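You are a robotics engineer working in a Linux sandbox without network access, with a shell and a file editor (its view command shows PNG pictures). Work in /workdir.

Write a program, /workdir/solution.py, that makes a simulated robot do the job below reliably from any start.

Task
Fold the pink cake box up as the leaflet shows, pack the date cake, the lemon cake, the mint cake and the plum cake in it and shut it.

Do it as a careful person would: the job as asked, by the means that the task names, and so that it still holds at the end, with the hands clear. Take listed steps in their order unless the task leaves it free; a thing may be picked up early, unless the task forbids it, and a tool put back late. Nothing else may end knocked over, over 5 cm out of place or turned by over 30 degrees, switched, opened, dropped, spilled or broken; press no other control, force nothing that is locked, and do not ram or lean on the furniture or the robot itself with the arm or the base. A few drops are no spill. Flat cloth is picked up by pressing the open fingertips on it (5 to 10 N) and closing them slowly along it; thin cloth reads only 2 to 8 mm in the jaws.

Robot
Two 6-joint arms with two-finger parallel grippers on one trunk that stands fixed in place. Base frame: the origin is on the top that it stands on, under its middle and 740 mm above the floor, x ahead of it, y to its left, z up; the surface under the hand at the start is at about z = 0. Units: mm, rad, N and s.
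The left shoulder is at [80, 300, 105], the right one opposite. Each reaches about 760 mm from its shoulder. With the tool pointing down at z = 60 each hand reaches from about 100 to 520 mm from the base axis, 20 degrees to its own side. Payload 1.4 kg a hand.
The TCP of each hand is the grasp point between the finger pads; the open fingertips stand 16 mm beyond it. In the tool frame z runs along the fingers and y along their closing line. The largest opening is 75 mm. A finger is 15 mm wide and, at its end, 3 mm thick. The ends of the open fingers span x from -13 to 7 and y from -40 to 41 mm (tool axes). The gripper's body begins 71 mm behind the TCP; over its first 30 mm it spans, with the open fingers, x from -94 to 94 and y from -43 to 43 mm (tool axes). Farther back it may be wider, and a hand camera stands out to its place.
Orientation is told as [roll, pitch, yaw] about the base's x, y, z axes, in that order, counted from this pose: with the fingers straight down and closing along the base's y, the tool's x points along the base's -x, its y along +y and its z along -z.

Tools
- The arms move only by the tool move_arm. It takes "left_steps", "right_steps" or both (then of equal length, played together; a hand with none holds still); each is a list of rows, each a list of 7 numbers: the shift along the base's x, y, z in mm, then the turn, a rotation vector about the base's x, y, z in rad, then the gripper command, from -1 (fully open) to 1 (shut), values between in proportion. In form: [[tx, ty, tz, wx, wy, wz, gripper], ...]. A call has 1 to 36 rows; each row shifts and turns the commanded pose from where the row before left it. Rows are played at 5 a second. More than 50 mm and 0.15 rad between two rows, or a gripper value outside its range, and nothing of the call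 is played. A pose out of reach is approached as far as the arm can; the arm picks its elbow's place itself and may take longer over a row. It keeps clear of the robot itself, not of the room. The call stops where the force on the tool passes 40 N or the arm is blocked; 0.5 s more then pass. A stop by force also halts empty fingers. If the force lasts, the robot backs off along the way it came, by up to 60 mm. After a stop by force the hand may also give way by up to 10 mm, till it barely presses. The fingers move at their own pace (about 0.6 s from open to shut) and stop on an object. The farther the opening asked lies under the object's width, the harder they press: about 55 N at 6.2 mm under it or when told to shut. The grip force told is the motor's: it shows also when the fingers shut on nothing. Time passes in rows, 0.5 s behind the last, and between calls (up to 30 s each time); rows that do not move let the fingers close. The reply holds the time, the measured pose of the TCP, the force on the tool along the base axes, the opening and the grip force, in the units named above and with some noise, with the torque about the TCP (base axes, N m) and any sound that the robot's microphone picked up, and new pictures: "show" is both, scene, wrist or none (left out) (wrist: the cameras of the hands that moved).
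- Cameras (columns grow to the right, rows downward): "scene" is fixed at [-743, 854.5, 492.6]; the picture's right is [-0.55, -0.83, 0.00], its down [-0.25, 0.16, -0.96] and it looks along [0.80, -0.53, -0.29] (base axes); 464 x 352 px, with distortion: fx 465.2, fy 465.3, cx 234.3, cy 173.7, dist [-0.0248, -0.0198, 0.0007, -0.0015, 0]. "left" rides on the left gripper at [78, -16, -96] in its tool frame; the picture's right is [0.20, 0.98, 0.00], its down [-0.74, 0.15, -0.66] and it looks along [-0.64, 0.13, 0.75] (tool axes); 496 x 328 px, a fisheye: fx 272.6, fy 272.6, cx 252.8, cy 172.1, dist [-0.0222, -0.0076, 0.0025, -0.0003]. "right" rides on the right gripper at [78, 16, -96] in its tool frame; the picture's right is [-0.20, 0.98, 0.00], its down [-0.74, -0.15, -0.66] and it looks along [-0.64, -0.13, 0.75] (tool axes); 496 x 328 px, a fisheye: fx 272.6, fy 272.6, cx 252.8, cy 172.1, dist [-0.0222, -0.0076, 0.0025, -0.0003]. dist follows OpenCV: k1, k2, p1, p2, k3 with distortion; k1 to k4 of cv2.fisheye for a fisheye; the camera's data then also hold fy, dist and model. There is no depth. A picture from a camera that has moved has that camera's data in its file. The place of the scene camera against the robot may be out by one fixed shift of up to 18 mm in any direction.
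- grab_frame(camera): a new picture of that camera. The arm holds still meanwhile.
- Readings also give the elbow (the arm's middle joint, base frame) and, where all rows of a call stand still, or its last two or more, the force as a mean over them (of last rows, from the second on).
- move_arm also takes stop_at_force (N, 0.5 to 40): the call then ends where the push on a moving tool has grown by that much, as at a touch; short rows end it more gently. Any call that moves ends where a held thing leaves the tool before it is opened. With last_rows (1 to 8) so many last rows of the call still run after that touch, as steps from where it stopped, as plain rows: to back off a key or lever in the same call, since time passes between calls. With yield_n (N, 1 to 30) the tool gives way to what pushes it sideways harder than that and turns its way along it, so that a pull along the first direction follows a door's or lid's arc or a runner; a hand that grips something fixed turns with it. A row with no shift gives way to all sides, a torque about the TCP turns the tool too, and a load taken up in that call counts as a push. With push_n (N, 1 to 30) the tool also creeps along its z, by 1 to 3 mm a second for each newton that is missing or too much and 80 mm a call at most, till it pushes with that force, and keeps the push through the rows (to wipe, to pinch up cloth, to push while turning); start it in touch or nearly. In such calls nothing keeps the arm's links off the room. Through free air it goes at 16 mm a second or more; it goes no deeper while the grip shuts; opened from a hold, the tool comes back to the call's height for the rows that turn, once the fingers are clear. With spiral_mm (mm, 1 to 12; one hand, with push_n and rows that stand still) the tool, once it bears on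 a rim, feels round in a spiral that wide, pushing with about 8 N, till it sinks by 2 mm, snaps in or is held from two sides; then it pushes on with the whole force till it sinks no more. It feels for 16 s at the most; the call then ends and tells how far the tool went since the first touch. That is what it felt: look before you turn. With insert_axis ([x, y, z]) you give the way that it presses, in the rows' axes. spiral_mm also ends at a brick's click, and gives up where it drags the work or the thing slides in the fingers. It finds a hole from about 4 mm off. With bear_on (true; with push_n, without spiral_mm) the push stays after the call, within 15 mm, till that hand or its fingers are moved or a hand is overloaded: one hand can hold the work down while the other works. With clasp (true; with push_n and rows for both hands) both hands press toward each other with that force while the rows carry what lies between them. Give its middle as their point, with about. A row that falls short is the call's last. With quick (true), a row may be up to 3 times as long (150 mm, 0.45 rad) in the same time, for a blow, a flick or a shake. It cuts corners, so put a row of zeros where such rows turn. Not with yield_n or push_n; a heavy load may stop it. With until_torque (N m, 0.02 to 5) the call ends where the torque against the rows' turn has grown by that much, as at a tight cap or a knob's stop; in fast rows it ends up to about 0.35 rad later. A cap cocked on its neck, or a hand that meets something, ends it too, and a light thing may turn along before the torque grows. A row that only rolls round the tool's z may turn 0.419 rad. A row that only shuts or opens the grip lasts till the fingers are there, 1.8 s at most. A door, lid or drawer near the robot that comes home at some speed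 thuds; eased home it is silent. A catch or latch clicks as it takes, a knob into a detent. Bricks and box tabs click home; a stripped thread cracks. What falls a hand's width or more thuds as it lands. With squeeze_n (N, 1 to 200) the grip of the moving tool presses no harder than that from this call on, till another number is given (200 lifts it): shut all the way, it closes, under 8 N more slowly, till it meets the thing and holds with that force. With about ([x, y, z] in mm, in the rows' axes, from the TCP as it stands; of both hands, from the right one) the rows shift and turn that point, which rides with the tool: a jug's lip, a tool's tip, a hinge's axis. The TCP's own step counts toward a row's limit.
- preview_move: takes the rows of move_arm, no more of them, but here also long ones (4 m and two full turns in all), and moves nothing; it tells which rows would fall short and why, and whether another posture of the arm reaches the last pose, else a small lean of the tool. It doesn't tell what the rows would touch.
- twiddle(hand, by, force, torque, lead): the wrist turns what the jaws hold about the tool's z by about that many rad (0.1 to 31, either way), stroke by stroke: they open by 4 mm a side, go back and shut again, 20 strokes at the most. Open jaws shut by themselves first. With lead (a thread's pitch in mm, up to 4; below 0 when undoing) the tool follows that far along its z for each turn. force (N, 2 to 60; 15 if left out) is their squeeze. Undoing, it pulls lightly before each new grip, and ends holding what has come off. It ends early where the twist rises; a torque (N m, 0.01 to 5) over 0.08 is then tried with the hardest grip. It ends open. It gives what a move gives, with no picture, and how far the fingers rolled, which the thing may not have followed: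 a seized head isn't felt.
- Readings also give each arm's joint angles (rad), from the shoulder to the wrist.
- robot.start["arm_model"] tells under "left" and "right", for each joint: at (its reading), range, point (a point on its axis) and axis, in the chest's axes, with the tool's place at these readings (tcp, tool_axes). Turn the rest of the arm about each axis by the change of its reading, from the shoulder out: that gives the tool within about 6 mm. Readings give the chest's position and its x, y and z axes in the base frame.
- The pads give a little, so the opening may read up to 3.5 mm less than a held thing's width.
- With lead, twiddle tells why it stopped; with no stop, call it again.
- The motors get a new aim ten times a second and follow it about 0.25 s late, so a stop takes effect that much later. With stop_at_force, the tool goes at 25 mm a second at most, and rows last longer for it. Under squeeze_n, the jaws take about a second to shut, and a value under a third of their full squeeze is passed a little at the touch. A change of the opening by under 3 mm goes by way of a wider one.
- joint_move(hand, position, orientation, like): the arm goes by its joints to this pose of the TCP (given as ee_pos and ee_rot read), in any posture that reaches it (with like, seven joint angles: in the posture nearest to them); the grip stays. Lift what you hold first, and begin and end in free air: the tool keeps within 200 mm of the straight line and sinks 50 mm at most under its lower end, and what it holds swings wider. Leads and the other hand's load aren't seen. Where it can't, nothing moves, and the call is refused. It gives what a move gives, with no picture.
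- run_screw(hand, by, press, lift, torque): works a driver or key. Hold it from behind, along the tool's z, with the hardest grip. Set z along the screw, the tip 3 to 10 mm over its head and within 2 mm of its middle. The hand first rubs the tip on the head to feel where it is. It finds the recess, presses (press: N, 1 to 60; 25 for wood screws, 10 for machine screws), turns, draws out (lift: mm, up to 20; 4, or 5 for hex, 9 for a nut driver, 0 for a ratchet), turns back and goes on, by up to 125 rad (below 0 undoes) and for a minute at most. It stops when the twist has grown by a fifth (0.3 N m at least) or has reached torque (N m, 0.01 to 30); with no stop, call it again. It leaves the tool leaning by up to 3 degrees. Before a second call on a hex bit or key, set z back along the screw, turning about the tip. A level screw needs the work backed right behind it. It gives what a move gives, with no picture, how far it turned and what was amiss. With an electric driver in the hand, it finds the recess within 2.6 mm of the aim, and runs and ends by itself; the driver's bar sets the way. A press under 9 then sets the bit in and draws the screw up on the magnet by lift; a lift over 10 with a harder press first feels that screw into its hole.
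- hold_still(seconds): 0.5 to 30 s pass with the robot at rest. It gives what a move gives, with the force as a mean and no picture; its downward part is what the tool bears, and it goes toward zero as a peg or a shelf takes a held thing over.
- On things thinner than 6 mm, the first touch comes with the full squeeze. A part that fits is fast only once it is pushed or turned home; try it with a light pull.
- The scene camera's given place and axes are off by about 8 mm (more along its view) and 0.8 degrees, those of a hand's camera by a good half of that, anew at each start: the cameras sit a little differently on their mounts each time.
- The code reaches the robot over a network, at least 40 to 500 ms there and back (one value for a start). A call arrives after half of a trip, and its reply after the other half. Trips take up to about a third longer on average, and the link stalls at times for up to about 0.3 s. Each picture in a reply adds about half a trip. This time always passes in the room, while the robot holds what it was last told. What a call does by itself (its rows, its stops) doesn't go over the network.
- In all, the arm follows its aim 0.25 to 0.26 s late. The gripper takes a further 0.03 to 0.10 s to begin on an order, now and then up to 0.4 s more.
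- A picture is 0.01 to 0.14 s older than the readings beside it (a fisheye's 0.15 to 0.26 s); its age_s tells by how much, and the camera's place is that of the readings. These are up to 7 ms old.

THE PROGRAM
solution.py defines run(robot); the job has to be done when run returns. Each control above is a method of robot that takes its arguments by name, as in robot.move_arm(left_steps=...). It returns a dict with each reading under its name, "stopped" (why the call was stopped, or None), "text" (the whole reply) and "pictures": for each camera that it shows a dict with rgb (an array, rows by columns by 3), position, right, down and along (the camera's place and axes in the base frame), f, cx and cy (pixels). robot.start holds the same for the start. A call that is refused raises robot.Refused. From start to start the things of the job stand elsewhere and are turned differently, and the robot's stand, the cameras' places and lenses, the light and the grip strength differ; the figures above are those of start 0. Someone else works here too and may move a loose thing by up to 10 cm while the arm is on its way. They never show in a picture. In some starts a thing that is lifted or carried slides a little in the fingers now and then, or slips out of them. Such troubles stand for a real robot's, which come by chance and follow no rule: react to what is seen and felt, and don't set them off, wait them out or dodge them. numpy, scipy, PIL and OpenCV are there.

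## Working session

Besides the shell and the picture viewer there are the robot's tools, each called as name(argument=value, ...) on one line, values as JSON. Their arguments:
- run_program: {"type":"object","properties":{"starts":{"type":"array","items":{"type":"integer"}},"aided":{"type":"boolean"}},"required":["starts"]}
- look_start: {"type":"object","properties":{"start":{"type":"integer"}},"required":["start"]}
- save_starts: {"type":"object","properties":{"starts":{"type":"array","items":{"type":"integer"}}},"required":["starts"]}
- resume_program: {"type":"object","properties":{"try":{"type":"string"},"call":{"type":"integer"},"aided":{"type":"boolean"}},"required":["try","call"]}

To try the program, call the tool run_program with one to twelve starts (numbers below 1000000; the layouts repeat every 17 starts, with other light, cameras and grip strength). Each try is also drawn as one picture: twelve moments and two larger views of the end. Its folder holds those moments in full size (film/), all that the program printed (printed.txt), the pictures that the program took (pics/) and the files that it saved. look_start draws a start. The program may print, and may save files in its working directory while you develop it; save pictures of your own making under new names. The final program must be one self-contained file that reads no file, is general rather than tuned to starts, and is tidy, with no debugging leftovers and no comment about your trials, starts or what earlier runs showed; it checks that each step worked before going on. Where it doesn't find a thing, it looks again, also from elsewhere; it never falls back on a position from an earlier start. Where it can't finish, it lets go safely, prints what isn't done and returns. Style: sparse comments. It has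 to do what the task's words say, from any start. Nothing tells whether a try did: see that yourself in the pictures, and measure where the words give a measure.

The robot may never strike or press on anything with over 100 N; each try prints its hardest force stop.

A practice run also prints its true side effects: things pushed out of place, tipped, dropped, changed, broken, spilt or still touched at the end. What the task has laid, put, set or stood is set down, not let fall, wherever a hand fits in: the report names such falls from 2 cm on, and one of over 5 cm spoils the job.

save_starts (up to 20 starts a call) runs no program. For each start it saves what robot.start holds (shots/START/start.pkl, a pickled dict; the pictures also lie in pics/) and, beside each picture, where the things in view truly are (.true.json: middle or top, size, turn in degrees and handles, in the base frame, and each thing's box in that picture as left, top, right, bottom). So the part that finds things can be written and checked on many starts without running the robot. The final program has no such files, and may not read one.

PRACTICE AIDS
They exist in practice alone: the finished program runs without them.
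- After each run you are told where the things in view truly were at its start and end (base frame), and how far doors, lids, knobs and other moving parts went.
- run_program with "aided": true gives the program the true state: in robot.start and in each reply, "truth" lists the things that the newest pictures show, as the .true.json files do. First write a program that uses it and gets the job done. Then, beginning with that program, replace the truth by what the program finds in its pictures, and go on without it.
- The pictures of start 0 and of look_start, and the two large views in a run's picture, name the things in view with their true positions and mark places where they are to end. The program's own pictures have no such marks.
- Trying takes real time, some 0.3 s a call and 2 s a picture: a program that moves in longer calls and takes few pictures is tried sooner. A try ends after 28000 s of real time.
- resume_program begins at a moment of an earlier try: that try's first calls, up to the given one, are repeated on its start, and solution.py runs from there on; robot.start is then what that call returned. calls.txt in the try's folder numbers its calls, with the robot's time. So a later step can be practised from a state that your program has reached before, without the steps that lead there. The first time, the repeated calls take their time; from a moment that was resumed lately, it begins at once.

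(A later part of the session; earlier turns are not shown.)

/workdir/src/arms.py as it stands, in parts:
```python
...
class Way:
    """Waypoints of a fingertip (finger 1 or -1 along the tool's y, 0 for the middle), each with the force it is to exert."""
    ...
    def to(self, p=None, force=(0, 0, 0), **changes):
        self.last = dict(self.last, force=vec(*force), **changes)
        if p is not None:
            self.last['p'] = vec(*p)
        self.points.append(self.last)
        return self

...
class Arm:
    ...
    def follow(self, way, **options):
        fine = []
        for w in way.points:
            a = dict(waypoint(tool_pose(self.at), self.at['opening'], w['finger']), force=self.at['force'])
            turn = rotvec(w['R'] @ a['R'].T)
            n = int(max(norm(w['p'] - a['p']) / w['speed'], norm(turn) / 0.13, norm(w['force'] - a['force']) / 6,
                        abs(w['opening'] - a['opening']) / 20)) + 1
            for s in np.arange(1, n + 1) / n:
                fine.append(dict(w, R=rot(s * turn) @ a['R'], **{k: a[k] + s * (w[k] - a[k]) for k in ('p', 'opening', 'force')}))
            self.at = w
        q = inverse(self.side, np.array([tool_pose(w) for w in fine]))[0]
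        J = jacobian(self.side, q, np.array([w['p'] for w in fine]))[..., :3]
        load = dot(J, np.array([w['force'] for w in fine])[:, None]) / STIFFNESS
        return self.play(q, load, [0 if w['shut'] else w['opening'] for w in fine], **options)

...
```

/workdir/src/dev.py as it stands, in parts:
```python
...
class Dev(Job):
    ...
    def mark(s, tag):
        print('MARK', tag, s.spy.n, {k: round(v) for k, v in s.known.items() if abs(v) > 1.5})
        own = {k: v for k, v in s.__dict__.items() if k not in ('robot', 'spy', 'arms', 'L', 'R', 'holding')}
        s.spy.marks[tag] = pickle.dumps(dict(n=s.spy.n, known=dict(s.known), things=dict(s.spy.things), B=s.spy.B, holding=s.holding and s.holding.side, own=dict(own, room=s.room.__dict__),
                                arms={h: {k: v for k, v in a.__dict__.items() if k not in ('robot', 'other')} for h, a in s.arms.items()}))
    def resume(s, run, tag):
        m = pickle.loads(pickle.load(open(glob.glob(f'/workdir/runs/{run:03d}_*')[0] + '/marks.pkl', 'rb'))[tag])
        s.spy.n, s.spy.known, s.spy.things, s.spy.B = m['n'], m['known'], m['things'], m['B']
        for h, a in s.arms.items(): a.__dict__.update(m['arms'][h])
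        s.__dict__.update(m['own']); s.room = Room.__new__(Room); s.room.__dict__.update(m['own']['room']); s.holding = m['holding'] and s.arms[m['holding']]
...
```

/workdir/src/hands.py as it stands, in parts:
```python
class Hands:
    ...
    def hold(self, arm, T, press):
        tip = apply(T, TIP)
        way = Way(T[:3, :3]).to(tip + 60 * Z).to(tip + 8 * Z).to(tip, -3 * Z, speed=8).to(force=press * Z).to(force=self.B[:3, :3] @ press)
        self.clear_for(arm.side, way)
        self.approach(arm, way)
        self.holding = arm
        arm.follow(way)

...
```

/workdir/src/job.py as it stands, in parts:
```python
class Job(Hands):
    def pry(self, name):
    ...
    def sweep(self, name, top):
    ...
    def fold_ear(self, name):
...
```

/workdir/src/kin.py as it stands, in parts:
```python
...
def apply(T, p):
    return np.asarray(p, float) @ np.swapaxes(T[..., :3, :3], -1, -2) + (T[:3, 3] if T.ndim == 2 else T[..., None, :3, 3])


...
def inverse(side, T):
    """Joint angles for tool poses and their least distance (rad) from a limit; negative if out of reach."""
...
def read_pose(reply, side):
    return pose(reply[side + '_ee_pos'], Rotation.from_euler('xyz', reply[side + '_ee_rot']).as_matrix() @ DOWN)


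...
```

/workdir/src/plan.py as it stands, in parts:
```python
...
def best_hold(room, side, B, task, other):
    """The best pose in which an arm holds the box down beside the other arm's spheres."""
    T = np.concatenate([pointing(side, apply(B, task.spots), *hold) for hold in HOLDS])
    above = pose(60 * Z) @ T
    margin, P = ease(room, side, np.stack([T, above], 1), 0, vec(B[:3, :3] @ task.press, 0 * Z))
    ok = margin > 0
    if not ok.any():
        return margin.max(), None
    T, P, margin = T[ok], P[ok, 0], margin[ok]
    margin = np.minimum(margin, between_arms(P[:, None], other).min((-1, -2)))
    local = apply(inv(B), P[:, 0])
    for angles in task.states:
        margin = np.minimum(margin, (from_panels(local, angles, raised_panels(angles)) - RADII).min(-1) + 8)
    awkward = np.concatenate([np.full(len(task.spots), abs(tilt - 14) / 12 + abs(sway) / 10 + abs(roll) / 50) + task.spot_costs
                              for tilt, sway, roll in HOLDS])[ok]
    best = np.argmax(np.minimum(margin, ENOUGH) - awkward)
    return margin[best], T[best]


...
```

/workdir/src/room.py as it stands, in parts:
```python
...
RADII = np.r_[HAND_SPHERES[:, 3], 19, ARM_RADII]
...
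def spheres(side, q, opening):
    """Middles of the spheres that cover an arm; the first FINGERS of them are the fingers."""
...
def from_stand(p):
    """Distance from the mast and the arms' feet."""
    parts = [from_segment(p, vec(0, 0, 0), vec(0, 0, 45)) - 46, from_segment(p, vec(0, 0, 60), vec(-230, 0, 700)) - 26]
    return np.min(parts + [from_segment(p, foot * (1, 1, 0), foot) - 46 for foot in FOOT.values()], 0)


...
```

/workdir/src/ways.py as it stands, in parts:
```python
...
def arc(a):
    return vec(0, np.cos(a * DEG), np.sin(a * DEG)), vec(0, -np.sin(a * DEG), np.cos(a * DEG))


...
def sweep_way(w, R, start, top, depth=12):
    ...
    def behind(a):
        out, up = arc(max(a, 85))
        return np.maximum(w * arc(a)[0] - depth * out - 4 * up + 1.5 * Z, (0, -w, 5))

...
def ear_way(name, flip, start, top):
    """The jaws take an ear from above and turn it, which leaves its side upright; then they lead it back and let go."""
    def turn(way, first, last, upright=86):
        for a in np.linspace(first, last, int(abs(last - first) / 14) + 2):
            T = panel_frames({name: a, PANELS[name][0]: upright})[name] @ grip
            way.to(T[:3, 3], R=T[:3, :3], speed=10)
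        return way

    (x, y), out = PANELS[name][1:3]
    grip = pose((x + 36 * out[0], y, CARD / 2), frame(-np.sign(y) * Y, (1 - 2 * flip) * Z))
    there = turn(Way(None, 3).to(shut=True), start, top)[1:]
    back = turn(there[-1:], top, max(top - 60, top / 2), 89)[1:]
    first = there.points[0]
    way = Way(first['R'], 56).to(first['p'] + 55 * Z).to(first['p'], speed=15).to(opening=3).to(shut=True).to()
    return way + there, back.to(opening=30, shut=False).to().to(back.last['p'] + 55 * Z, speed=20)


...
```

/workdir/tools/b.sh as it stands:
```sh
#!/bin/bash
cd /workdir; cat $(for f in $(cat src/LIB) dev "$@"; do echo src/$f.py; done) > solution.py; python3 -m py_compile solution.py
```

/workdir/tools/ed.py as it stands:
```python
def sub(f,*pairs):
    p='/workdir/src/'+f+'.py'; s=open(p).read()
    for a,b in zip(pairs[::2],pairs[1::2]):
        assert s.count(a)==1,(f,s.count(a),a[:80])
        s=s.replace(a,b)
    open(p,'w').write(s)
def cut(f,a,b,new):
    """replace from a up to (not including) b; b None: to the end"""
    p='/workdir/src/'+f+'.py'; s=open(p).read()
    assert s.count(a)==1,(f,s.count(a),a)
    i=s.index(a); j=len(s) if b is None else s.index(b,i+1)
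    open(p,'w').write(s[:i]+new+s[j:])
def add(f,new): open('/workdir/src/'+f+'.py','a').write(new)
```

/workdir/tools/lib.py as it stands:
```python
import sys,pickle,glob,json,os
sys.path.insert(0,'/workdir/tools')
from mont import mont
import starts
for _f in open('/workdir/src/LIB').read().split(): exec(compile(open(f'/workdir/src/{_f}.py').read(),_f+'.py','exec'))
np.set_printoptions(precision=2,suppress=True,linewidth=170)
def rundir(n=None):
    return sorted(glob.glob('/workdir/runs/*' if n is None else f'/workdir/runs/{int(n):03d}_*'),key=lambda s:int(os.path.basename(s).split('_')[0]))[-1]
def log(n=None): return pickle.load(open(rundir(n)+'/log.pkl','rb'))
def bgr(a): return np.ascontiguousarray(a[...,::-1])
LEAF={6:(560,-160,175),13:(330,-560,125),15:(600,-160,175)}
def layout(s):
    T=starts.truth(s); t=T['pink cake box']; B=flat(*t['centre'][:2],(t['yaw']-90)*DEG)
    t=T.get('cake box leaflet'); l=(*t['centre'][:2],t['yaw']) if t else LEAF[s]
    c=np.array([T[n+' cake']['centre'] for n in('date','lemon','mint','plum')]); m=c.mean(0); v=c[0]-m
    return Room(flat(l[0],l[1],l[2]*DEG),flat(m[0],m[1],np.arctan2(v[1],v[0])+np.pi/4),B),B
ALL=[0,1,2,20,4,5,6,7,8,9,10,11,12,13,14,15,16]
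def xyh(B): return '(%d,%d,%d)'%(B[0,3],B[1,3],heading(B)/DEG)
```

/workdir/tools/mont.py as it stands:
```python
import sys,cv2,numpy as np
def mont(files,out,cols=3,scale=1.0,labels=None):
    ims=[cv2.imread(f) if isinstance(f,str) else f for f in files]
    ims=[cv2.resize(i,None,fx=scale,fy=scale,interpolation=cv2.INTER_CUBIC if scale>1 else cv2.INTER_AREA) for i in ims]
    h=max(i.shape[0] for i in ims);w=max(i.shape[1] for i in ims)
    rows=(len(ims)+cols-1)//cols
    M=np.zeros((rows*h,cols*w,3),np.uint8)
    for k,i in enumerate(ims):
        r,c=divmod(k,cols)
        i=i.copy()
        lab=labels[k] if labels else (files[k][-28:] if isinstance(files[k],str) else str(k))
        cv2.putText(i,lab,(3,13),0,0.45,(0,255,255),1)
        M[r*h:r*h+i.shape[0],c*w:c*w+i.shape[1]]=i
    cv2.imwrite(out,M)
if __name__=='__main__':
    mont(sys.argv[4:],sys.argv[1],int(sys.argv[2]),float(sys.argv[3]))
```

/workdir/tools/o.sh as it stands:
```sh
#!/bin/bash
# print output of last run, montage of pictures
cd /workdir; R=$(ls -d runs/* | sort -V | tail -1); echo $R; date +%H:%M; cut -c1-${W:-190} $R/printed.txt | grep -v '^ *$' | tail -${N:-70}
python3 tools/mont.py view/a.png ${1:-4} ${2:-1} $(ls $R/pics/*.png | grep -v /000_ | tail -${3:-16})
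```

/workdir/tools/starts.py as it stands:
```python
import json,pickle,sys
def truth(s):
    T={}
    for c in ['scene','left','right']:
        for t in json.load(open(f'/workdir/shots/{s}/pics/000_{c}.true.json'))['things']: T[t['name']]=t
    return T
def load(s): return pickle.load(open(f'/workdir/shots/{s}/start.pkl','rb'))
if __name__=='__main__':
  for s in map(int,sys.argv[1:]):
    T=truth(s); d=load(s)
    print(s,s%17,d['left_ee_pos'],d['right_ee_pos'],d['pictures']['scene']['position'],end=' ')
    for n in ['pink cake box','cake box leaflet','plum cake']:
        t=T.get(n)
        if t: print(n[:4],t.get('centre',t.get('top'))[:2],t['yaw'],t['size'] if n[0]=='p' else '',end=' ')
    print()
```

```bash
cd /workdir && N=100 W=170 tools/o.sh 4 0.7 16
```

```text
runs/057_start1
00:56
   #0 truth box (254,177,27), top:77, inner:102, front:90, side-:89, fear+:90, fear-:90, side+:89, bear-:5, bear+:22
plan (254,177,27) left (array([ 0.,  0., -1.]), array([-0., -1.,  0.])) 25 
   #183 heard: click, click
   #184 truth top:90, inner:89
MARK seated 184 {'fear+': 90, 'front': 89, 'top': 90, 'inner': 89, 'side+': 89, 'fear-': 90, 'bear+': 22, 'side-': 89, 'bear-': 5}
slide (287,160,27) left None 25 
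   #187 truth box (285,162,27)
plan (285,162,27) left (0, 21.7, 158) 21 hold [-196.3  -55.5    3. ] [-0.2  0.5 -0.8]
   #191 truth box (287,166,26)
   #194 truth box (286,170,27) tilt 1, bear+:155, lid:4, back:-5
   #196 truth bear+:91, lid:0, side+:92, back:-1
plan (286,170,27) right (0, 4.8, 75) 18 hold [32.3 19.8  3. ] [ 0.2 -0.1 -1. ]
   #204 truth box (287,169,28), bear-:77
   #206 truth box (288,169,28), bear-:43, side-:90
plan (288,169,28) left (0, 42.7, 158) 25 hold [-196.3  -55.5    3. ] [-0.2  0.6 -0.7]
   #210 stopped in row 5 (right hand): the force on the tool passed its limit at 40 N (the readings are from after the stop); the commanded pose is now the measured one
solution.py", line 1192, in run
    try: main(d)
         ~~~~^^^
  File "solution.py", line 1200, in main
    for n in 'bear+', 'bear-': d.fold_ear(n)
                               ~~~~~~~~~~^^^
  File "solution.py", line 1089, in fold_ear
    arm, style = self.begin(ear_task(name, self.angles))
                 ~~~~~~~~~~^^^^^^^^^^^^^^^^^^^^^^^^^^^^^
  File "solution.py", line 1061, in begin
    self.hold(self.arms[OTHER[plan.side]], plan.hold, task.press)
    ~~~~~~~~~^^^^^^^^^^^^^^^^^^^^^^^^^^^^^^^^^^^^^^^^^^^^^^^^^^^^
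  File "solution.py", line 1031, in hold
    arm.follow(way)
    ~~~~~~~~~~^^^^^
  File "solution.py", line 400, in follow
    return self.play(q, load, [0 if w['shut'] else w['opening'] for w in fine], **options)
           ~~~~~~~~~^^^^^^^^^^^^^^^^^^^^^^^^^^^^^^^^^^^^^^^^^^^^^^^^^^^^^^^^^^^^^^^^^^^^^^
  File "solution.py", line 437, in play
    raise (Slip if 'left the tool' in self.reply['stopped'] else Trouble)(f'the {self.side} arm was {self.reply["stopped"]}')
<run_path>.Trouble: the right arm was stopped in row 5 (right hand): the force on the tool passed its limit at 40 N (the readings are from after the stop); the commanded 
```

```bash
cd /workdir && python3 - <<'E'
exec(open('/workdir/tools/lib.py').read())
L=log(57)
for r in L[-4:]: print(r['n'], r['text'][:900],'\n')
E
tail -4 runs/057*/calls.txt | cut -c1-900
```

```text
207 time: 553.1
left_ee_pos: [299.5, 204.1, 79.0]
left_ee_rot: [-0.002, -0.249, -0.377]
left_ft_force: [-0.5, 0.1, -1.3]
left_moment: [-0.03, -0.06, -0.03]
left_opening: 0.0
left_grip_force: 45.0
left_joint angles: [0.38, -0.101, 0.0, 2.091, 0.904, 1.571, 0.003]
left_elbow: [54.1, 301.9, 367.9]
right_ee_pos: [214.1, 64.5, 96.7]
right_ee_rot: [0.009, 0.004, -0.153]
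right_ft_force: [0.9, 0.2, -0.8]
right_moment: [0.03, 0.02, 0.05]
right_opening: 30.1
right_grip_force: 0.0
right_joint angles: [1.065, 0.538, 0.0, 1.255, 1.344, 1.564, 1.218]
right_elbow: [135.0, -164.0, 332.0]
left joints allow a turn about the tool's z of: [0.698, -2.094]
chest position: [-0.1, 0.1, 104.8]
chest axes: [[1.0, 0.0, 0.0], [0.0, 1.0, 0.0], [0.0, 0.0, 1.0]] 

208 time: 554.7
left_ee_pos: [289.7, 252.0, 106.0]
left_ee_rot: [0.002, -0.182, -0.206]
left_ft_force: [-0.3, -0.4, -0.7]
left_moment: [-0.04, -0.07, -0.02]
left_opening: 0.0
left_grip_force: 46.2
left_joint angles: [0.208, -0.141, 0.0, 2.016, 1.086, 1.573, 0.002]
left_elbow: [43.1, 303.1, 365.9]
right_ee_pos: [214.1, 64.6, 96.8]
right_ee_rot: [0.009, 0.004, -0.153]
right_ft_force: [-0.5, -0.2, -0.5]
right_moment: [0.01, -0.02, -0.02]
right_opening: 30.1
right_grip_force: 0.0
right_joint angles: [1.065, 0.538, 0.0, 1.253, 1.344, 1.564, 1.218]
right_elbow: [135.0, -164.0, 332.0]
left joints allow a turn about the tool's z of: [2.094, -2.094]
chest position: [-0.1, 0.1, 104.8]
chest axes: [[1.0, 0.0, 0.0], [0.0, 1.0, 0.0], [0.0, 0.0, 1.0]] 

209 time: 559.8
left_ee_pos: [290.0, 252.3, 106.4]
left_ee_rot: [0.002, -0.184, -0.204]
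left_ft_force: [0.3, -0.1, -0.5]
left_moment: [-0.01, -0.03, -0.02]
left_opening: 0.0
left_grip_force: 45.2
left_joint angles: [0.206, -0.141, 0.0, 2.014, 1.086, 1.574, 0.002]
left_elbow: [43.1, 303.1, 365.9]
right_ee_pos: [145.4, 17.3, 73.6]
right_ee_rot: [-0.649, -0.377, 2.983]
right_ft_force: [1.7, 2.5, 0.9]
right_moment: [-0.06, 0.03, 0.0]
right_opening: 0.0
right_grip_force: 44.5
right_joint angles: [1.229, -0.271, 0.0, 2.433, 0.349, 1.161, -1.491]
right_elbow: [43.1, -347.8, 359.0]
right joints allow a turn about the tool's z of: [3.84, -0.524]
chest position: [-0.1, 0.1, 104.8]
chest axes: [[1.0, 0.0, 0.0], [0.0, 1.0, 0.0], [0.0, 0.0, 1.0]] 

210 time: 561.5
left_ee_pos: [289.9, 251.9, 106.3]
left_ee_rot: [0.002, -0.183, -0.206]
left_ft_force: [-0.8, 0.2, -0.8]
left_moment: [0.02, 0.02, 0.0]
left_opening: 0.0
left_grip_force: 45.6
left_joint angles: [0.208, -0.141, 0.0, 2.014, 1.086, 1.573, 0.002]
left_elbow: [43.1, 303.1, 365.9]
right_ee_pos: [147.2, 19.1, 31.9]
right_ee_rot: [-0.658, -0.384, 2.979]
right_ft_force: [0.5, -0.5, 0.6]
right_moment: [0.03, -0.05, -0.02]
right_opening: 0.0
right_grip_force: 0.1
right_joint angles: [1.222, -0.173, 0.0, 2.55, 0.126, 1.152, -1.485]
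right_elbow: [50.9, -324.2, 364.9]
right joints allow a turn about the tool's z of: [3.84, -0.524]
chest position: [-0.1, 0.1, 104.8]
chest axes: [[1.0, 0.0, 0.0], [0.0, 1.0, 0.0], [0.0, 0.0, 1.0]]
stops so far: 1, the hardest at 40 N
stopped in row 5 (right hand): the force on the tool passed its limit at 40 N (the readings are from after the stop); the comm 

207 553.1 s move_arm
208 554.7 s move_arm
209 559.8 s move_arm
210 561.5 s move_arm
```

View /workdir/runs/057_start1/film.png

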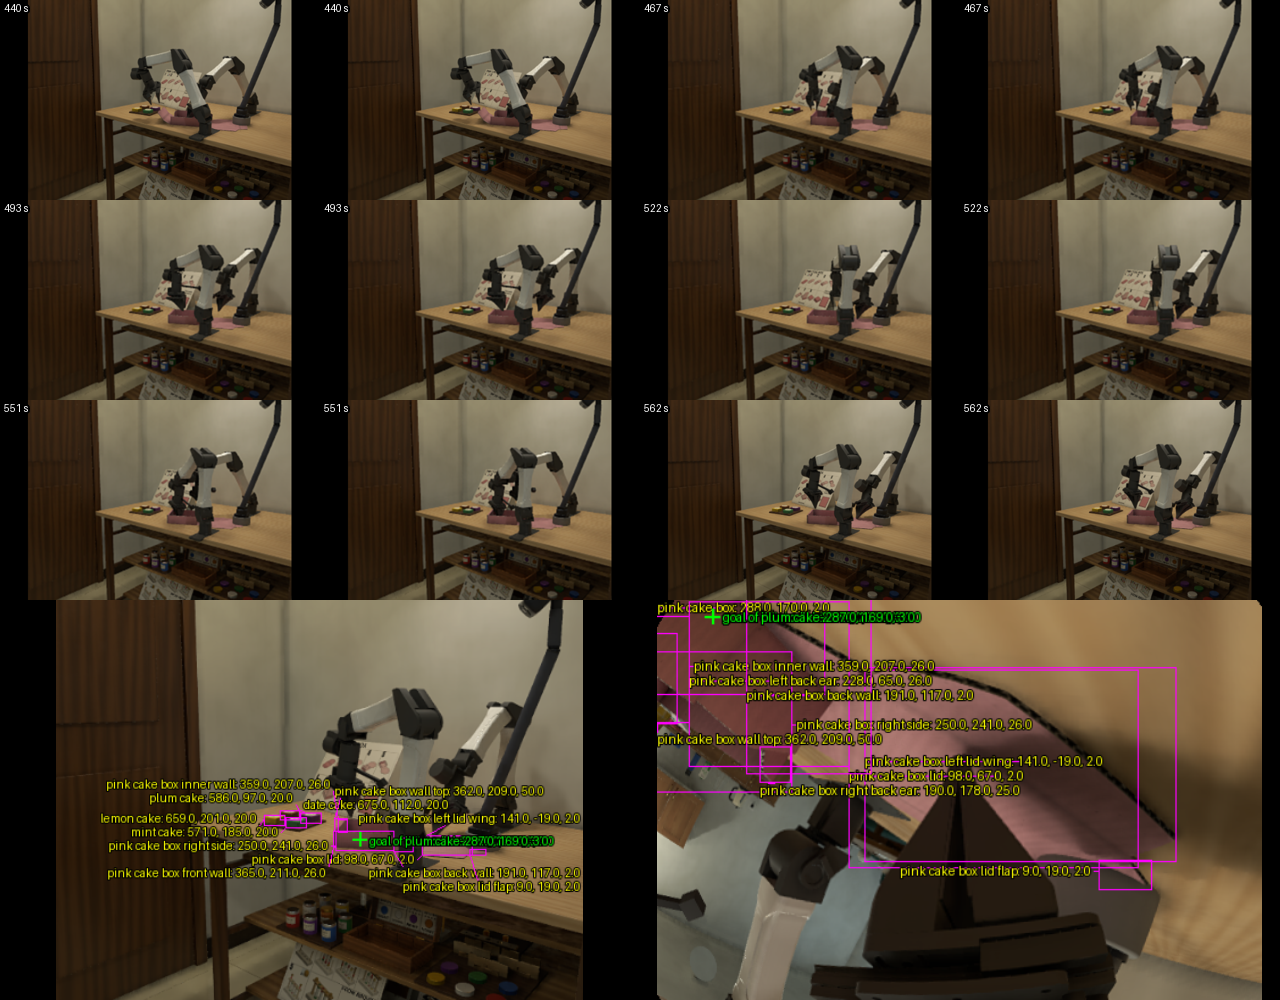

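```bash
cd /workdir && python3 - <<'E'
exec(open('/workdir/tools/lib.py').read())
L=log(57)
for r in L[-2:]:
    T=read_pose(r,'right'); print(T)
    q=inverse('right',T)[0]; P=spheres('right',q,0)
    print(np.c_[P,P[:,2]-RADII, from_stand(P)-RADII].round()[[0,1,2,3,4,5,11,12,13,14,15,16,19,*range(20,30)]])
print(apply(T,[(x,y,-71) for x in(-94,94) for y in (-43,43)]))
E
```

```text
[[  0.92  -0.35  -0.19 145.4 ]
 [ -0.15  -0.75   0.64  17.3 ]
 [ -0.37  -0.56  -0.74  73.6 ]
 [  0.     0.     0.     1.  ]]
[[ 140.   23.   65.   60.   92.]
 [ 137.   16.   76.   66.   85.]
 [ 144.    1.   87.   76.   92.]
 [ 122.    4.   97.   85.   75.]
 [ 147.  -17.  103.   89.   99.]
 [ 105.  -11.  124.  109.   71.]
 [ 109.   -1.  132.  117.   79.]
 [ 158.  -16.  150.  124.  118.]
 [ 142.  -49.  125.   99.   98.]
 [ 102.   -7.  172.  146.   82.]
 [  87.  -40.  147.  121.   67.]
 [ 129.  -57.  182.  144.  109.]
 [ 230.  -68.  107.   88.  183.]
 [  60. -301.  181.  147.   -4.]
 [  54. -316.  237.  203.   53.]
 [  49. -330.  293.  259.  111.]
 [  43. -347.  359.  313.  167.]
 [  67. -280.  381.  339.  189.]
 [  87. -225.  343.  311.  173.]
 [ 103. -179.  311.  279.  165.]
 [ 123. -124.  273.  231.  157.]
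 [ 137.  -83.  213.  173.  133.]
 [ 152.  -41.  245.  207.  146.]]
[[  0.91  -0.35  -0.19 147.2 ]
 [ -0.15  -0.74   0.65  19.1 ]
 [ -0.37  -0.57  -0.73  31.9 ]
 [  0.     0.     0.     1.  ]]
[[ 142.   25.   24.   19.   93.]
 [ 139.   17.   34.   24.   84.]
 [ 145.    2.   45.   34.   88.]
 [ 124.    5.   56.   44.   67.]
 [ 149.  -16.   61.   47.   90.]
 [ 106.  -10.   83.   68.   52.]
 [ 111.    1.   91.   76.   59.]
 [ 159.  -15.  108.   82.  100.]
 [ 144.  -48.   83.   57.   84.]
 [ 105.   -6.  130.  104.   63.]
 [  89.  -39.  105.   79.   42.]
 [ 131.  -56.  140.  102.   87.]
 [ 231.  -67.   64.   45.  177.]
 [  62. -294.  183.  149.   -2.]
 [  59. -304.  240.  206.   55.]
 [  55. -313.  297.  263.  113.]
 [  51. -324.  365.  319.  169.]
 [  77. -254.  371.  329.  182.]
 [  93. -209.  321.  289.  159.]
 [ 107. -170.  279.  247.  145.]
 [ 124. -124.  230.  188.  137.]
 [ 139.  -83.  170.  130.  119.]
 [ 154.  -41.  203.  165.  134.]]
[[ 90.16  18.93 143.58]
 [ 59.71 -45.02  94.82]
 [262.17  -9.28  73.15]
 [231.72 -73.24  24.39]]
```

```bash
cd /workdir && python3 - <<'E'
exec(open('tools/ed.py').read())
sub('hands',".to(tip + 8 * Z).to(tip, -3 * Z, speed=8)",".to(tip + 20 * Z).to(tip + 10 * Z).to(tip, -2 * Z, speed=3.5)")
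E
cat > src/t1.py <<'E'

def main(d):
    d.resume(57, 'seated')
    for n in 'bear+', 'bear-': d.fold_ear(n)
    d.mark('ears')
    for n in 'wing+', 'wing-', 'tuck':
        d.pry(n); d.sweep(n, 150); d.mark(n)
E
tools/b.sh t1
```

```text
(no output)
```

resume_program(try="057_start1", call=184, aided=true)

```text
start 1: the program ran to its end; ended at 720 s after 83 calls; force stops 1, the hardest at 40 N; side effects: cake box lid is still touched; picture: runs/058_start1/film.png
truly, at the start (base frame, mm): pink cake box middle [316.0, 192.0, 2.0], turned 103.0 degrees; date cake middle [674.0, 112.0, 20.0], turned 104.0 degrees; pink cake box inside top [314.0, 192.0, 3.0], turned 103.0 degrees; lemon cake middle [659.0, 201.0, 20.0], turned 100.0 degrees; mint cake middle [570.0, 185.0, 20.0], turned 104.0 degrees; plum cake middle [585.0, 97.0, 20.0], turned 92.0 degrees; pink cake box right front ear middle [402.0, 320.0, 2.0], turned to -0.0 degrees (shut 90.0, open 0.0); pink cake box front wall middle [424.0, 217.0, 2.0], turned to -0.0 degrees (shut 90.0, open 0.0); pink cake box wall top middle [451.0, 223.0, 2.0], turned to -0.0 degrees (shut 90.0, open 0.0); pink cake box inner wall middle [477.0, 230.0, 2.0], turned to 0.0 degrees (shut 90.0, open 0.0); pink cake box right side middle [292.0, 295.0, 2.0], turned to 0.0 degrees (shut 90.0, open 0.0); pink cake box left front ear middle [449.0, 115.0, 2.0], turned to -0.0 degrees (shut 90.0, open 0.0); pink cake box right back ear middle [185.0, 270.0, 2.0], turned to 0.0 degrees (shut 90.0, open 0.0); pink cake box left side middle [340.0, 89.0, 2.0], turned to 0.0 degrees (shut 90.0, open 0.0); cake box leaflet middle [601.0, -169.0, 133.0], turned 166.0 degrees; pink cake box back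 wall middle [208.0, 167.0, 2.0], turned to -0.0 degrees (shut 90.0, open 0.0)
truly, at the end (base frame, mm): pink cake box middle [386.0, 86.0, 2.0], turned 82.0 degrees; date cake middle [675.0, 112.0, 20.0], turned 104.0 degrees; lemon cake middle [659.0, 201.0, 20.0], turned 100.0 degrees; mint cake middle [571.0, 185.0, 20.0], turned 104.0 degrees; plum cake middle [586.0, 97.0, 20.0], turned 92.0 degrees; pink cake box lid middle [172.0, 117.0, 2.0], turned to 0.0 degrees (shut 90.0, open 0.0); pink cake box right lid wing middle [180.0, 191.0, 20.0], turned to 96.6 degrees (shut 90.0, open 0.0); pink cake box left lid wing middle [155.0, 24.0, 9.0], turned to 23.1 degrees (shut 90.0, open 0.0); pink cake box back wall middle [276.0, 102.0, 2.0], turned to -0.1 degrees (shut 90.0, open 0.0); pink cake box right back ear middle [312.0, 152.0, 26.0], turned to 90.1 degrees (shut 90.0, open 0.0); pink cake box lid flap middle [72.0, 132.0, 2.0], turned to 0.7 degrees (shut 90.0, open 0.0); pink cake box left back ear middle [293.0, 44.0, 25.0], turned to 83.0 degrees (shut 90.0, open 0.0); pink cake box right side middle [398.0, 167.0, 26.0], turned to 89.5 degrees (shut 90.0, open 0.0); pink cake box left side middle [374.0, 5.0, 26.0], turned to 91.0 degrees (shut 90.0, open 0.0); pink cake box inner wall middle [465.0, 74.0, 26.0], turned to 89.8 degrees (shut 90.0, open 0.0); pink cake box wall top middle [469.0, 74.0, 50.0], turned to 89.4 degrees (shut 90.0, open 0.0)
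truly, parts that move: pink cake box right front ear turns from 90 (shut) to 0 (open) degrees: -0 at the start, -0 to 89.6 on the way, 89.6 at the end; pink cake box front wall turns from 90 (shut) to 0 (open) degrees: -0 at the start, -0 to 89.6 on the way, 89.4 at the end; pink cake box wall top turns from 90 (shut) to 0 (open) degrees: -0 at the start, -0 to 90 on the way, 89.4 at the end; pink cake box inner wall turns from 90 (shut) to 0 (open) degrees: 0 at the start, 0 to 101.5 on the way, 89.8 at the end; pink cake box right side turns from 90 (shut) to 0 (open) degrees: 0 at the start, 0 to 91.4 on the way, 89.5 at the end; pink cake box left front ear turns from 90 (shut) to 0 (open) degrees: -0 at the start, -0 to 89.6 on the way, 89.6 at the end; pink cake box right back ear turns from 90 (shut) to 0 (open) degrees: 0 at the start, 0 to 154.6 on the way, 90.1 at the end; pink cake box left side turns from 90 (shut) to 0 (open) degrees: 0 at the start, 0 to 91.6 on the way, 91 at the end
```

```bash
cd /workdir && N=100 W=170 tools/o.sh 4 0.7 16
```

```text
runs/058_start1
01:02
   #0 truth box (254,177,27), top:90, inner:89, front:89, fear-:90, bear-:5, side+:89, side-:89
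slide (287,160,27) left None 25 
   #187 truth box (285,162,26)
plan (285,162,26) left (0, 21.7, 158) 20 hold [-196.3  -55.5    3. ] [-0.2  0.5 -0.8]
   #191 truth box (287,167,26)
   #194 truth box (286,172,27) tilt 1, bear+:155, lid:4, back:-5
   #196 truth bear+:91, lid:1, side+:91, back:-1
plan (286,172,27) right (0, 4.8, 75) 18 hold [32.2 19.8  3. ] [ 0.2 -0.1 -1. ]
   #201 truth back:0
   #204 truth box (287,171,28), bear-:77, lid:-0
   #206 truth box (288,171,28), bear-:41
plan (288,171,28) left (0, 41.1, 158) 25 hold [-196.3  -55.5    3. ] [-0.2  0.6 -0.7]
   #212 truth box (292,182,28)
   #215 truth box (341,141,8), bear-:133, side-:91, back:-1, lid:1
   #217 truth box (364,104,-6), bear-:78
plan (364,104,-6) left (0, 77.7, 158) 25 hold [-235.7  -55.5    3. ] [ 0.   0.2 -1. ]
   #223 truth box (361,100,-5)
   #226 truth box (371,76,-12) tilt 1, bear-:140, side-:90, lid:4, back:-6
   #228 truth box (373,67,-15), lid:1, bear-:83, back:-1, side-:91
MARK ears 228 {'fear+': 90, 'front': 89, 'top': 89, 'inner': 90, 'side+': 91, 'fear-': 90, 'bear+': 90, 'side-': 91, 'bear-': 83}
slide (383,82,-8) left None 25 
   #233 truth box (384,83,-8), side+:90, back:-0
plan (384,83,-8) left (0, 15) 25 hold [-237.7  -20.5    3. ] [-0.2  0.5 -0.8]
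   #237 truth box (385,85,-9)
   #239 truth wing+:22
plan (385,85,-9) left (array([-0.3, -0.2, -0.9]), array([-0. , -1. ,  0.3])) 23 hold [-216.   -20.5    3. ] [ 0.4  0.1 -0.9]
   #245 truth box (385,86,-9)
   #248 truth wing+:164
   #250 truth wing+:97
MARK wing+ 250 {'fear+': 90, 'front': 89, 'top': 89, 'inner': 90, 'side+': 90, 'fear-': 90, 'bear+': 90, 'side-': 91, 'bear-': 83, 'wing+': 97}
plan (385,86,-9) right (1, 30) 16 hold [-259.3  -61.5    3. ] [ 0.1 -0.4 -0.9]
   #256 truth box (386,86,-9)
   #258 truth wing-:11
   #260 truth box (386,86,-8), wing-:23
plan (386,86,-8) right (array([ 0. , -0.5, -0.9]), array([ 0. ,  0.9, -0.5])) 25 hold [-194.3   20.5    3. ] [-0.3 -0.2 -0.9]
   #266 truth box (387,85,-8)
   #267 stopped in row 6 (right hand): the force on the tool passed its limit at 40 N (the readings are from after the stop); the commanded pose is now the measured one
Traceback (most recent call last):
  File "solution.py", line 1192, in run
    try: main(d)
         ~~~~^^^
  File "solution.py", line 1202, in main
    d.pry(n); d.sweep(n, 150); d.mark(n)
              ~~~~~~~^^^^^^^^
  File "solution.py", line 1081, in sweep
    arm.follow(sweep_way(w, R, self.angles[name], top).placed(H))
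    ~~~~~~~~~~^^^^^^^^^^^^^^^^^^^^^^^^^^^^^^^^^^^^^^^^^^^^^^^^^^^
  File "solution.py", line 400, in follow
    return self.play(q, load, [0 if w['shut'] else w['opening'] for w in fine], **options)
           ~~~~~~~~~^^^^^^^^^^^^^^^^^^^^^^^^^^^^^^^^^^^^^^^^^^^^^^^^^^^^^^^^^^^^^^^^^^^^^^
  File "solution.py", line 437, in play
    raise (Slip if 'left the tool' in self.reply['stopped'] else Trouble)(f'the {self.side} arm was {self.reply["stopped"]}')
<run_path>.Trouble: the right arm was stopped in row 6 (right hand): the force on the tool passed its limit at 40 N (the readings are from after the stop); the commanded 
```

```bash
cd /workdir && ls runs/058*/pics | tr '\n' ' '; python3 - <<'E'
exec(open('/workdir/tools/lib.py').read())
L=log(58); ims=[]
for r in L:
    if 189<=r['n']<=228:
        print(r['n'],r['call'],r['left_ee_pos'],r['left_ee_rot'],r['left_opening'],r['left_ft_force'],r['right_ee_pos'],r['right_ft_force']) if r['call']!='grab_frame' and r['n']>208 else 0
        for k,p in (r.get('pictures') or {}).items():
            cv2.imwrite(f'/tmp/{r["n"]}_{k}.png',bgr(p['rgb'])); ims.append(f'/tmp/{r["n"]}_{k}.png')
os.system('python3 tools/mont.py view/a.png 3 0.9 '+' '.join(ims))
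E
```

```text
228_left.json 228_left.png 231_left.json 231_left.png 236_left.json 236_left.png 239_left.json 239_left.png 242_left.json 242_left.png 247_right.json 247_right.png 250_right.json 250_right.png 253_right.json 253_right.png 259_left.json 259_left.png 262_left.json 262_left.png 265_left.json 265_left.png 271_left.json 271_left.png 274_left.json 274_left.png 276_left.json 276_left.png 282_left.json 282_left.png 286_left.json 286_left.png 288_left.json 288_left.png 295_left.json 295_left.png 298_left.json 298_left.png 300_left.json 300_left.png 307_right.json 307_right.png 309_right.json 309_right.png 311_right.json 311_right.png 317_right.json 317_right.png 209 move_arm [290.2, 254.7, 107.4] [0.002, -0.182, -0.201] 0.0 [-0.4, -1.3, -0.5] [145.0, 18.9, 73.5] [1.5, 1.5, 0.9]
210 move_arm [290.3, 254.8, 107.6] [0.002, -0.183, -0.201] 0.0 [0.7, -1.3, -0.3] [146.2, 23.0, 20.8] [-3.0, -5.7, 22.8]
211 move_arm [215.5, 63.6, 99.2] [0.051, 0.051, -0.223] 56.4 [-1.1, 2.7, -1.2] [146.3, 23.8, 21.5] [-1.7, -5.4, 21.5]
213 move_arm [287.5, 80.2, 40.5] [0.007, -0.03, -2.192] 2.3 [1.1, -5.1, -1.4] [149.0, 33.8, 23.6] [-0.8, 4.7, 11.7]
214 hold_still [288.3, 79.3, 40.6] [0.007, -0.031, -2.209] 2.3 [0.8, -5.0, -0.9] [149.0, 33.8, 23.6] [-0.9, 2.4, 12.8]
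216 move_arm [269.6, 88.6, 96.7] [-0.019, 0.012, -1.564] 30.0 [-1.0, 2.1, -1.7] [151.3, 35.9, 24.6] [-0.7, 2.6, 13.0]
218 move_arm [270.0, 88.8, 97.0] [-0.017, 0.011, -1.562] 30.0 [-0.4, 0.2, -0.8] [146.9, 20.5, 74.3] [0.4, 0.0, -1.4]
219 move_arm [334.0, 120.1, 151.6] [0.169, -0.028, -1.998] 30.0 [-1.0, -0.3, -1.2] [146.9, 20.7, 74.5] [0.1, -0.1, -2.1]
220 move_arm [334.3, 120.2, 151.8] [0.171, -0.028, -1.998] 30.0 [0.1, 0.3, -1.3] [122.3, 67.5, 77.8] [0.3, -2.7, -1.3]
221 move_arm [334.4, 120.2, 152.1] [0.171, -0.028, -1.998] 30.0 [-0.1, 0.2, -1.5] [122.1, 65.0, 24.2] [-1.5, 0.9, 21.6]
222 move_arm [265.1, 66.7, 98.8] [0.017, 0.068, -1.468] 56.0 [-0.1, 1.3, -0.3] [122.1, 65.0, 24.2] [-1.1, 1.7, 21.2]
224 move_arm [305.9, 31.7, 44.9] [-0.028, 0.016, -2.706] 2.9 [-4.0, -0.9, 2.5] [126.3, 69.1, 24.6] [-0.2, 0.0, 18.9]
225 hold_still [306.2, 30.7, 45.3] [-0.026, 0.016, -2.727] 2.9 [-3.4, -2.1, 1.3] [126.4, 69.2, 24.5] [0.2, 0.9, 19.9]
227 move_arm [287.1, 50.2, 96.6] [-0.017, 0.009, -1.906] 30.0 [-0.6, 0.9, -1.4] [128.1, 71.8, 24.2] [-0.1, 1.4, 20.2]
```

View /workdir/view/a.png

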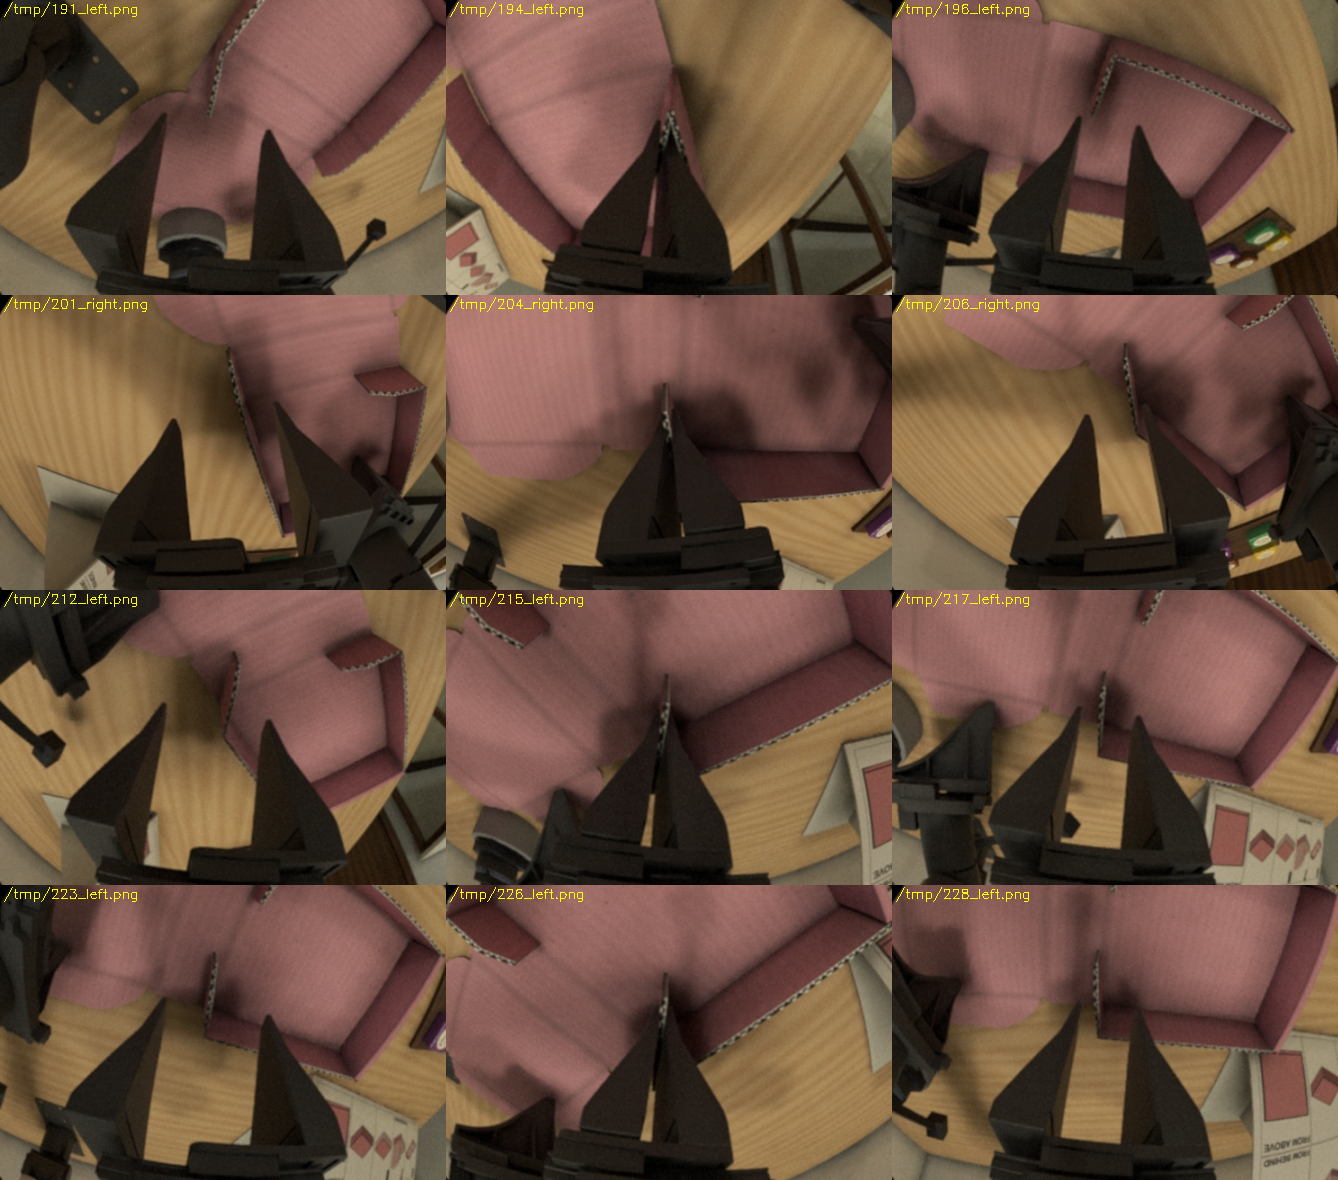

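```bash
cd /workdir && python3 - <<'E'
exec(open('tools/ed.py').read())
sub('hands',".to(tip + 20 * Z).to(tip + 10 * Z).to(tip, -2 * Z, speed=3.5)",".to(tip + 8 * Z).to(tip, -2 * Z)")
sub('arms',"""            for s in np.arange(1, n + 1) / n:
                fine.append(""","""            s, drop = 0, max(a['p'][2] - w['p'][2], 1e-3)
            while s < 0.999:
                gentle = max(3.5, 0.5 * (a['p'][2] - s * drop - 10))
                s = min(s + 1 / n, s + gentle / drop, 1)
                fine.append(""")
sub('plan',"abs(tilt - 14) / 12 + abs(sway) / 10","((tilt - 10) / 10) ** 2 + abs(sway) / 7")
sub('ways',"return np.maximum(w * arc(a)[0] - depth * out - 4 * up + 1.5 * Z, (0, -w, 5))","return np.maximum(w * arc(a)[0] - depth * out - 4 * up + 1.5 * Z, (0, -w, 4 + 7 * abs(R[2, 0])))",
"there = turn(Way(None, 3).to(shut=True), start, top)[1:]","there = turn(Way(None, 3), start, top + 6)",
".to(opening=3).to(shut=True).to()\n    return way + there",".to(opening=3).to()\n    return way + there")
E
cat > src/t1.py <<'E'

def main(d):
    d.resume(58, 'wing+')
    for n in 'wing-', 'tuck':
        d.pry(n); d.sweep(n, 150); d.mark(n)
E
tools/b.sh t1
```

```text
(no output)
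```

resume_program(try="058_start1", call=250, aided=true)

```text
start 1: the program ran to its end; ended at 685 s after 4 calls; force stops 0; side effects: cake box lid is still touched; picture: runs/059_start1/film.png
truly, at the start (base frame, mm): pink cake box middle [316.0, 192.0, 2.0], turned 103.0 degrees; date cake middle [674.0, 112.0, 20.0], turned 104.0 degrees; pink cake box inside top [314.0, 192.0, 3.0], turned 103.0 degrees; lemon cake middle [659.0, 201.0, 20.0], turned 100.0 degrees; mint cake middle [570.0, 185.0, 20.0], turned 104.0 degrees; plum cake middle [585.0, 97.0, 20.0], turned 92.0 degrees; pink cake box right front ear middle [402.0, 320.0, 2.0], turned to -0.0 degrees (shut 90.0, open 0.0); pink cake box front wall middle [424.0, 217.0, 2.0], turned to -0.0 degrees (shut 90.0, open 0.0); pink cake box wall top middle [451.0, 223.0, 2.0], turned to -0.0 degrees (shut 90.0, open 0.0); pink cake box inner wall middle [477.0, 230.0, 2.0], turned to 0.0 degrees (shut 90.0, open 0.0); pink cake box right side middle [292.0, 295.0, 2.0], turned to 0.0 degrees (shut 90.0, open 0.0); pink cake box left front ear middle [449.0, 115.0, 2.0], turned to -0.0 degrees (shut 90.0, open 0.0); pink cake box right back ear middle [185.0, 270.0, 2.0], turned to 0.0 degrees (shut 90.0, open 0.0); pink cake box left side middle [340.0, 89.0, 2.0], turned to 0.0 degrees (shut 90.0, open 0.0); cake box leaflet middle [601.0, -169.0, 133.0], turned 166.0 degrees; pink cake box back wall middle [208.0, 167.0, 2.0], turned to -0.0 degrees (shut 90.0, open 0.0)
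truly, at the end (base frame, mm): pink cake box middle [386.0, 86.0, 2.0], turned 81.0 degrees; date cake middle [675.0, 112.0, 20.0], turned 104.0 degrees; pink cake box inside top [384.0, 86.0, 3.0], turned 81.0 degrees; lemon cake middle [659.0, 201.0, 20.0], turned 100.0 degrees; mint cake middle [571.0, 185.0, 20.0], turned 104.0 degrees; plum cake middle [586.0, 97.0, 20.0], turned 92.0 degrees; pink cake box lid middle [172.0, 119.0, 1.0], turned to 0.0 degrees (shut 90.0, open 0.0); pink cake box right lid wing middle [180.0, 193.0, 20.0], turned to 96.6 degrees (shut 90.0, open 0.0); pink cake box lid flap middle [72.0, 134.0, 2.0], turned to 0.7 degrees (shut 90.0, open 0.0); pink cake box left lid wing middle [155.0, 25.0, 2.0], turned to 1.0 degrees (shut 90.0, open 0.0); pink cake box back wall middle [276.0, 103.0, 2.0], turned to -0.1 degrees (shut 90.0, open 0.0); pink cake box left back ear middle [292.0, 46.0, 25.0], turned to 83.1 degrees (shut 90.0, open 0.0); pink cake box right back ear middle [312.0, 153.0, 26.0], turned to 90.1 degrees (shut 90.0, open 0.0); pink cake box left side middle [374.0, 6.0, 26.0], turned to 91.1 degrees (shut 90.0, open 0.0); pink cake box right side middle [398.0, 167.0, 26.0], turned to 89.5 degrees (shut 90.0, open 0.0); pink cake box wall top middle [468.0, 74.0, 50.0], turned to 89.4 degrees (shut 90.0, open 0.0)
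truly, parts that move: pink cake box right front ear turns from 90 (shut) to 0 (open) degrees: -0 at the start, -0 to -0 on the way, -0 at the end; pink cake box front wall turns from 90 (shut) to 0 (open) degrees: -0 at the start, -0 to 89.4 on the way, 89.4 at the end; pink cake box wall top turns from 90 (shut) to 0 (open) degrees: -0 at the start, -0 to 90 on the way, 89.4 at the end; pink cake box inner wall turns from 90 (shut) to 0 (open) degrees: 0 at the start, 0 to 89.7 on the way, 89.7 at the end; pink cake box right side turns from 90 (shut) to 0 (open) degrees: 0 at the start, 0 to 91.4 on the way, 89.5 at the end; pink cake box left front ear turns from 90 (shut) to 0 (open) degrees: -0 at the start, -0 to -0 on the way, -0 at the end; pink cake box right back ear turns from 90 (shut) to 0 (open) degrees: 0 at the start, 0 to 154.6 on the way, 90.1 at the end; pink cake box left side turns from 90 (shut) to 0 (open) degrees: 0 at the start, 0 to 91.6 on the way, 91.1 at the end
```

```bash
cd /workdir && N=100 W=170 tools/o.sh 4 0.7 16
```

```text
runs/059_start1
01:07
   #0 truth box (385,86,-9), wing-:1, wing+:97, bear-:83, bear+:90, side-:91, side+:90, inner:90
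plan (385,86,-9) right (1, 30) 17 hold [-259.3   20.5    3. ] [-0.2 -0.4 -0.9]
   #254 left hand out of reach, approached as far as the arm can: row 12 (row 12: the arm would meet the robot's body; short by 6.0 mm and 0.017 rad)
Traceback (most recent call last):
  File "solution.py", line 1195, in run
    try: main(d)
         ~~~~^^^
  File "solution.py", line 1203, in main
    d.pry(n); d.sweep(n, 150); d.mark(n)
    ~~~~~^^^
  File "solution.py", line 1073, in pry
    arm, style = self.begin(pry_task(name, self.angles))
                 ~~~~~~~~~~^^^^^^^^^^^^^^^^^^^^^^^^^^^^^
  File "solution.py", line 1064, in begin
    self.hold(self.arms[OTHER[plan.side]], plan.hold, task.press)
    ~~~~~~~~~^^^^^^^^^^^^^^^^^^^^^^^^^^^^^^^^^^^^^^^^^^^^^^^^^^^^
  File "solution.py", line 1034, in hold
    arm.follow(way)
    ~~~~~~~~~~^^^^^
  File "solution.py", line 403, in follow
    return self.play(q, load, [0 if w['shut'] else w['opening'] for w in fine], **options)
           ~~~~~~~~~^^^^^^^^^^^^^^^^^^^^^^^^^^^^^^^^^^^^^^^^^^^^^^^^^^^^^^^^^^^^^^^^^^^^^^
  File "solution.py", line 445, in play
    raise Trouble(f'on the {self.side}, {refusal[2]}')
<run_path>.Trouble: on the left, the arm would meet the robot's body
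```

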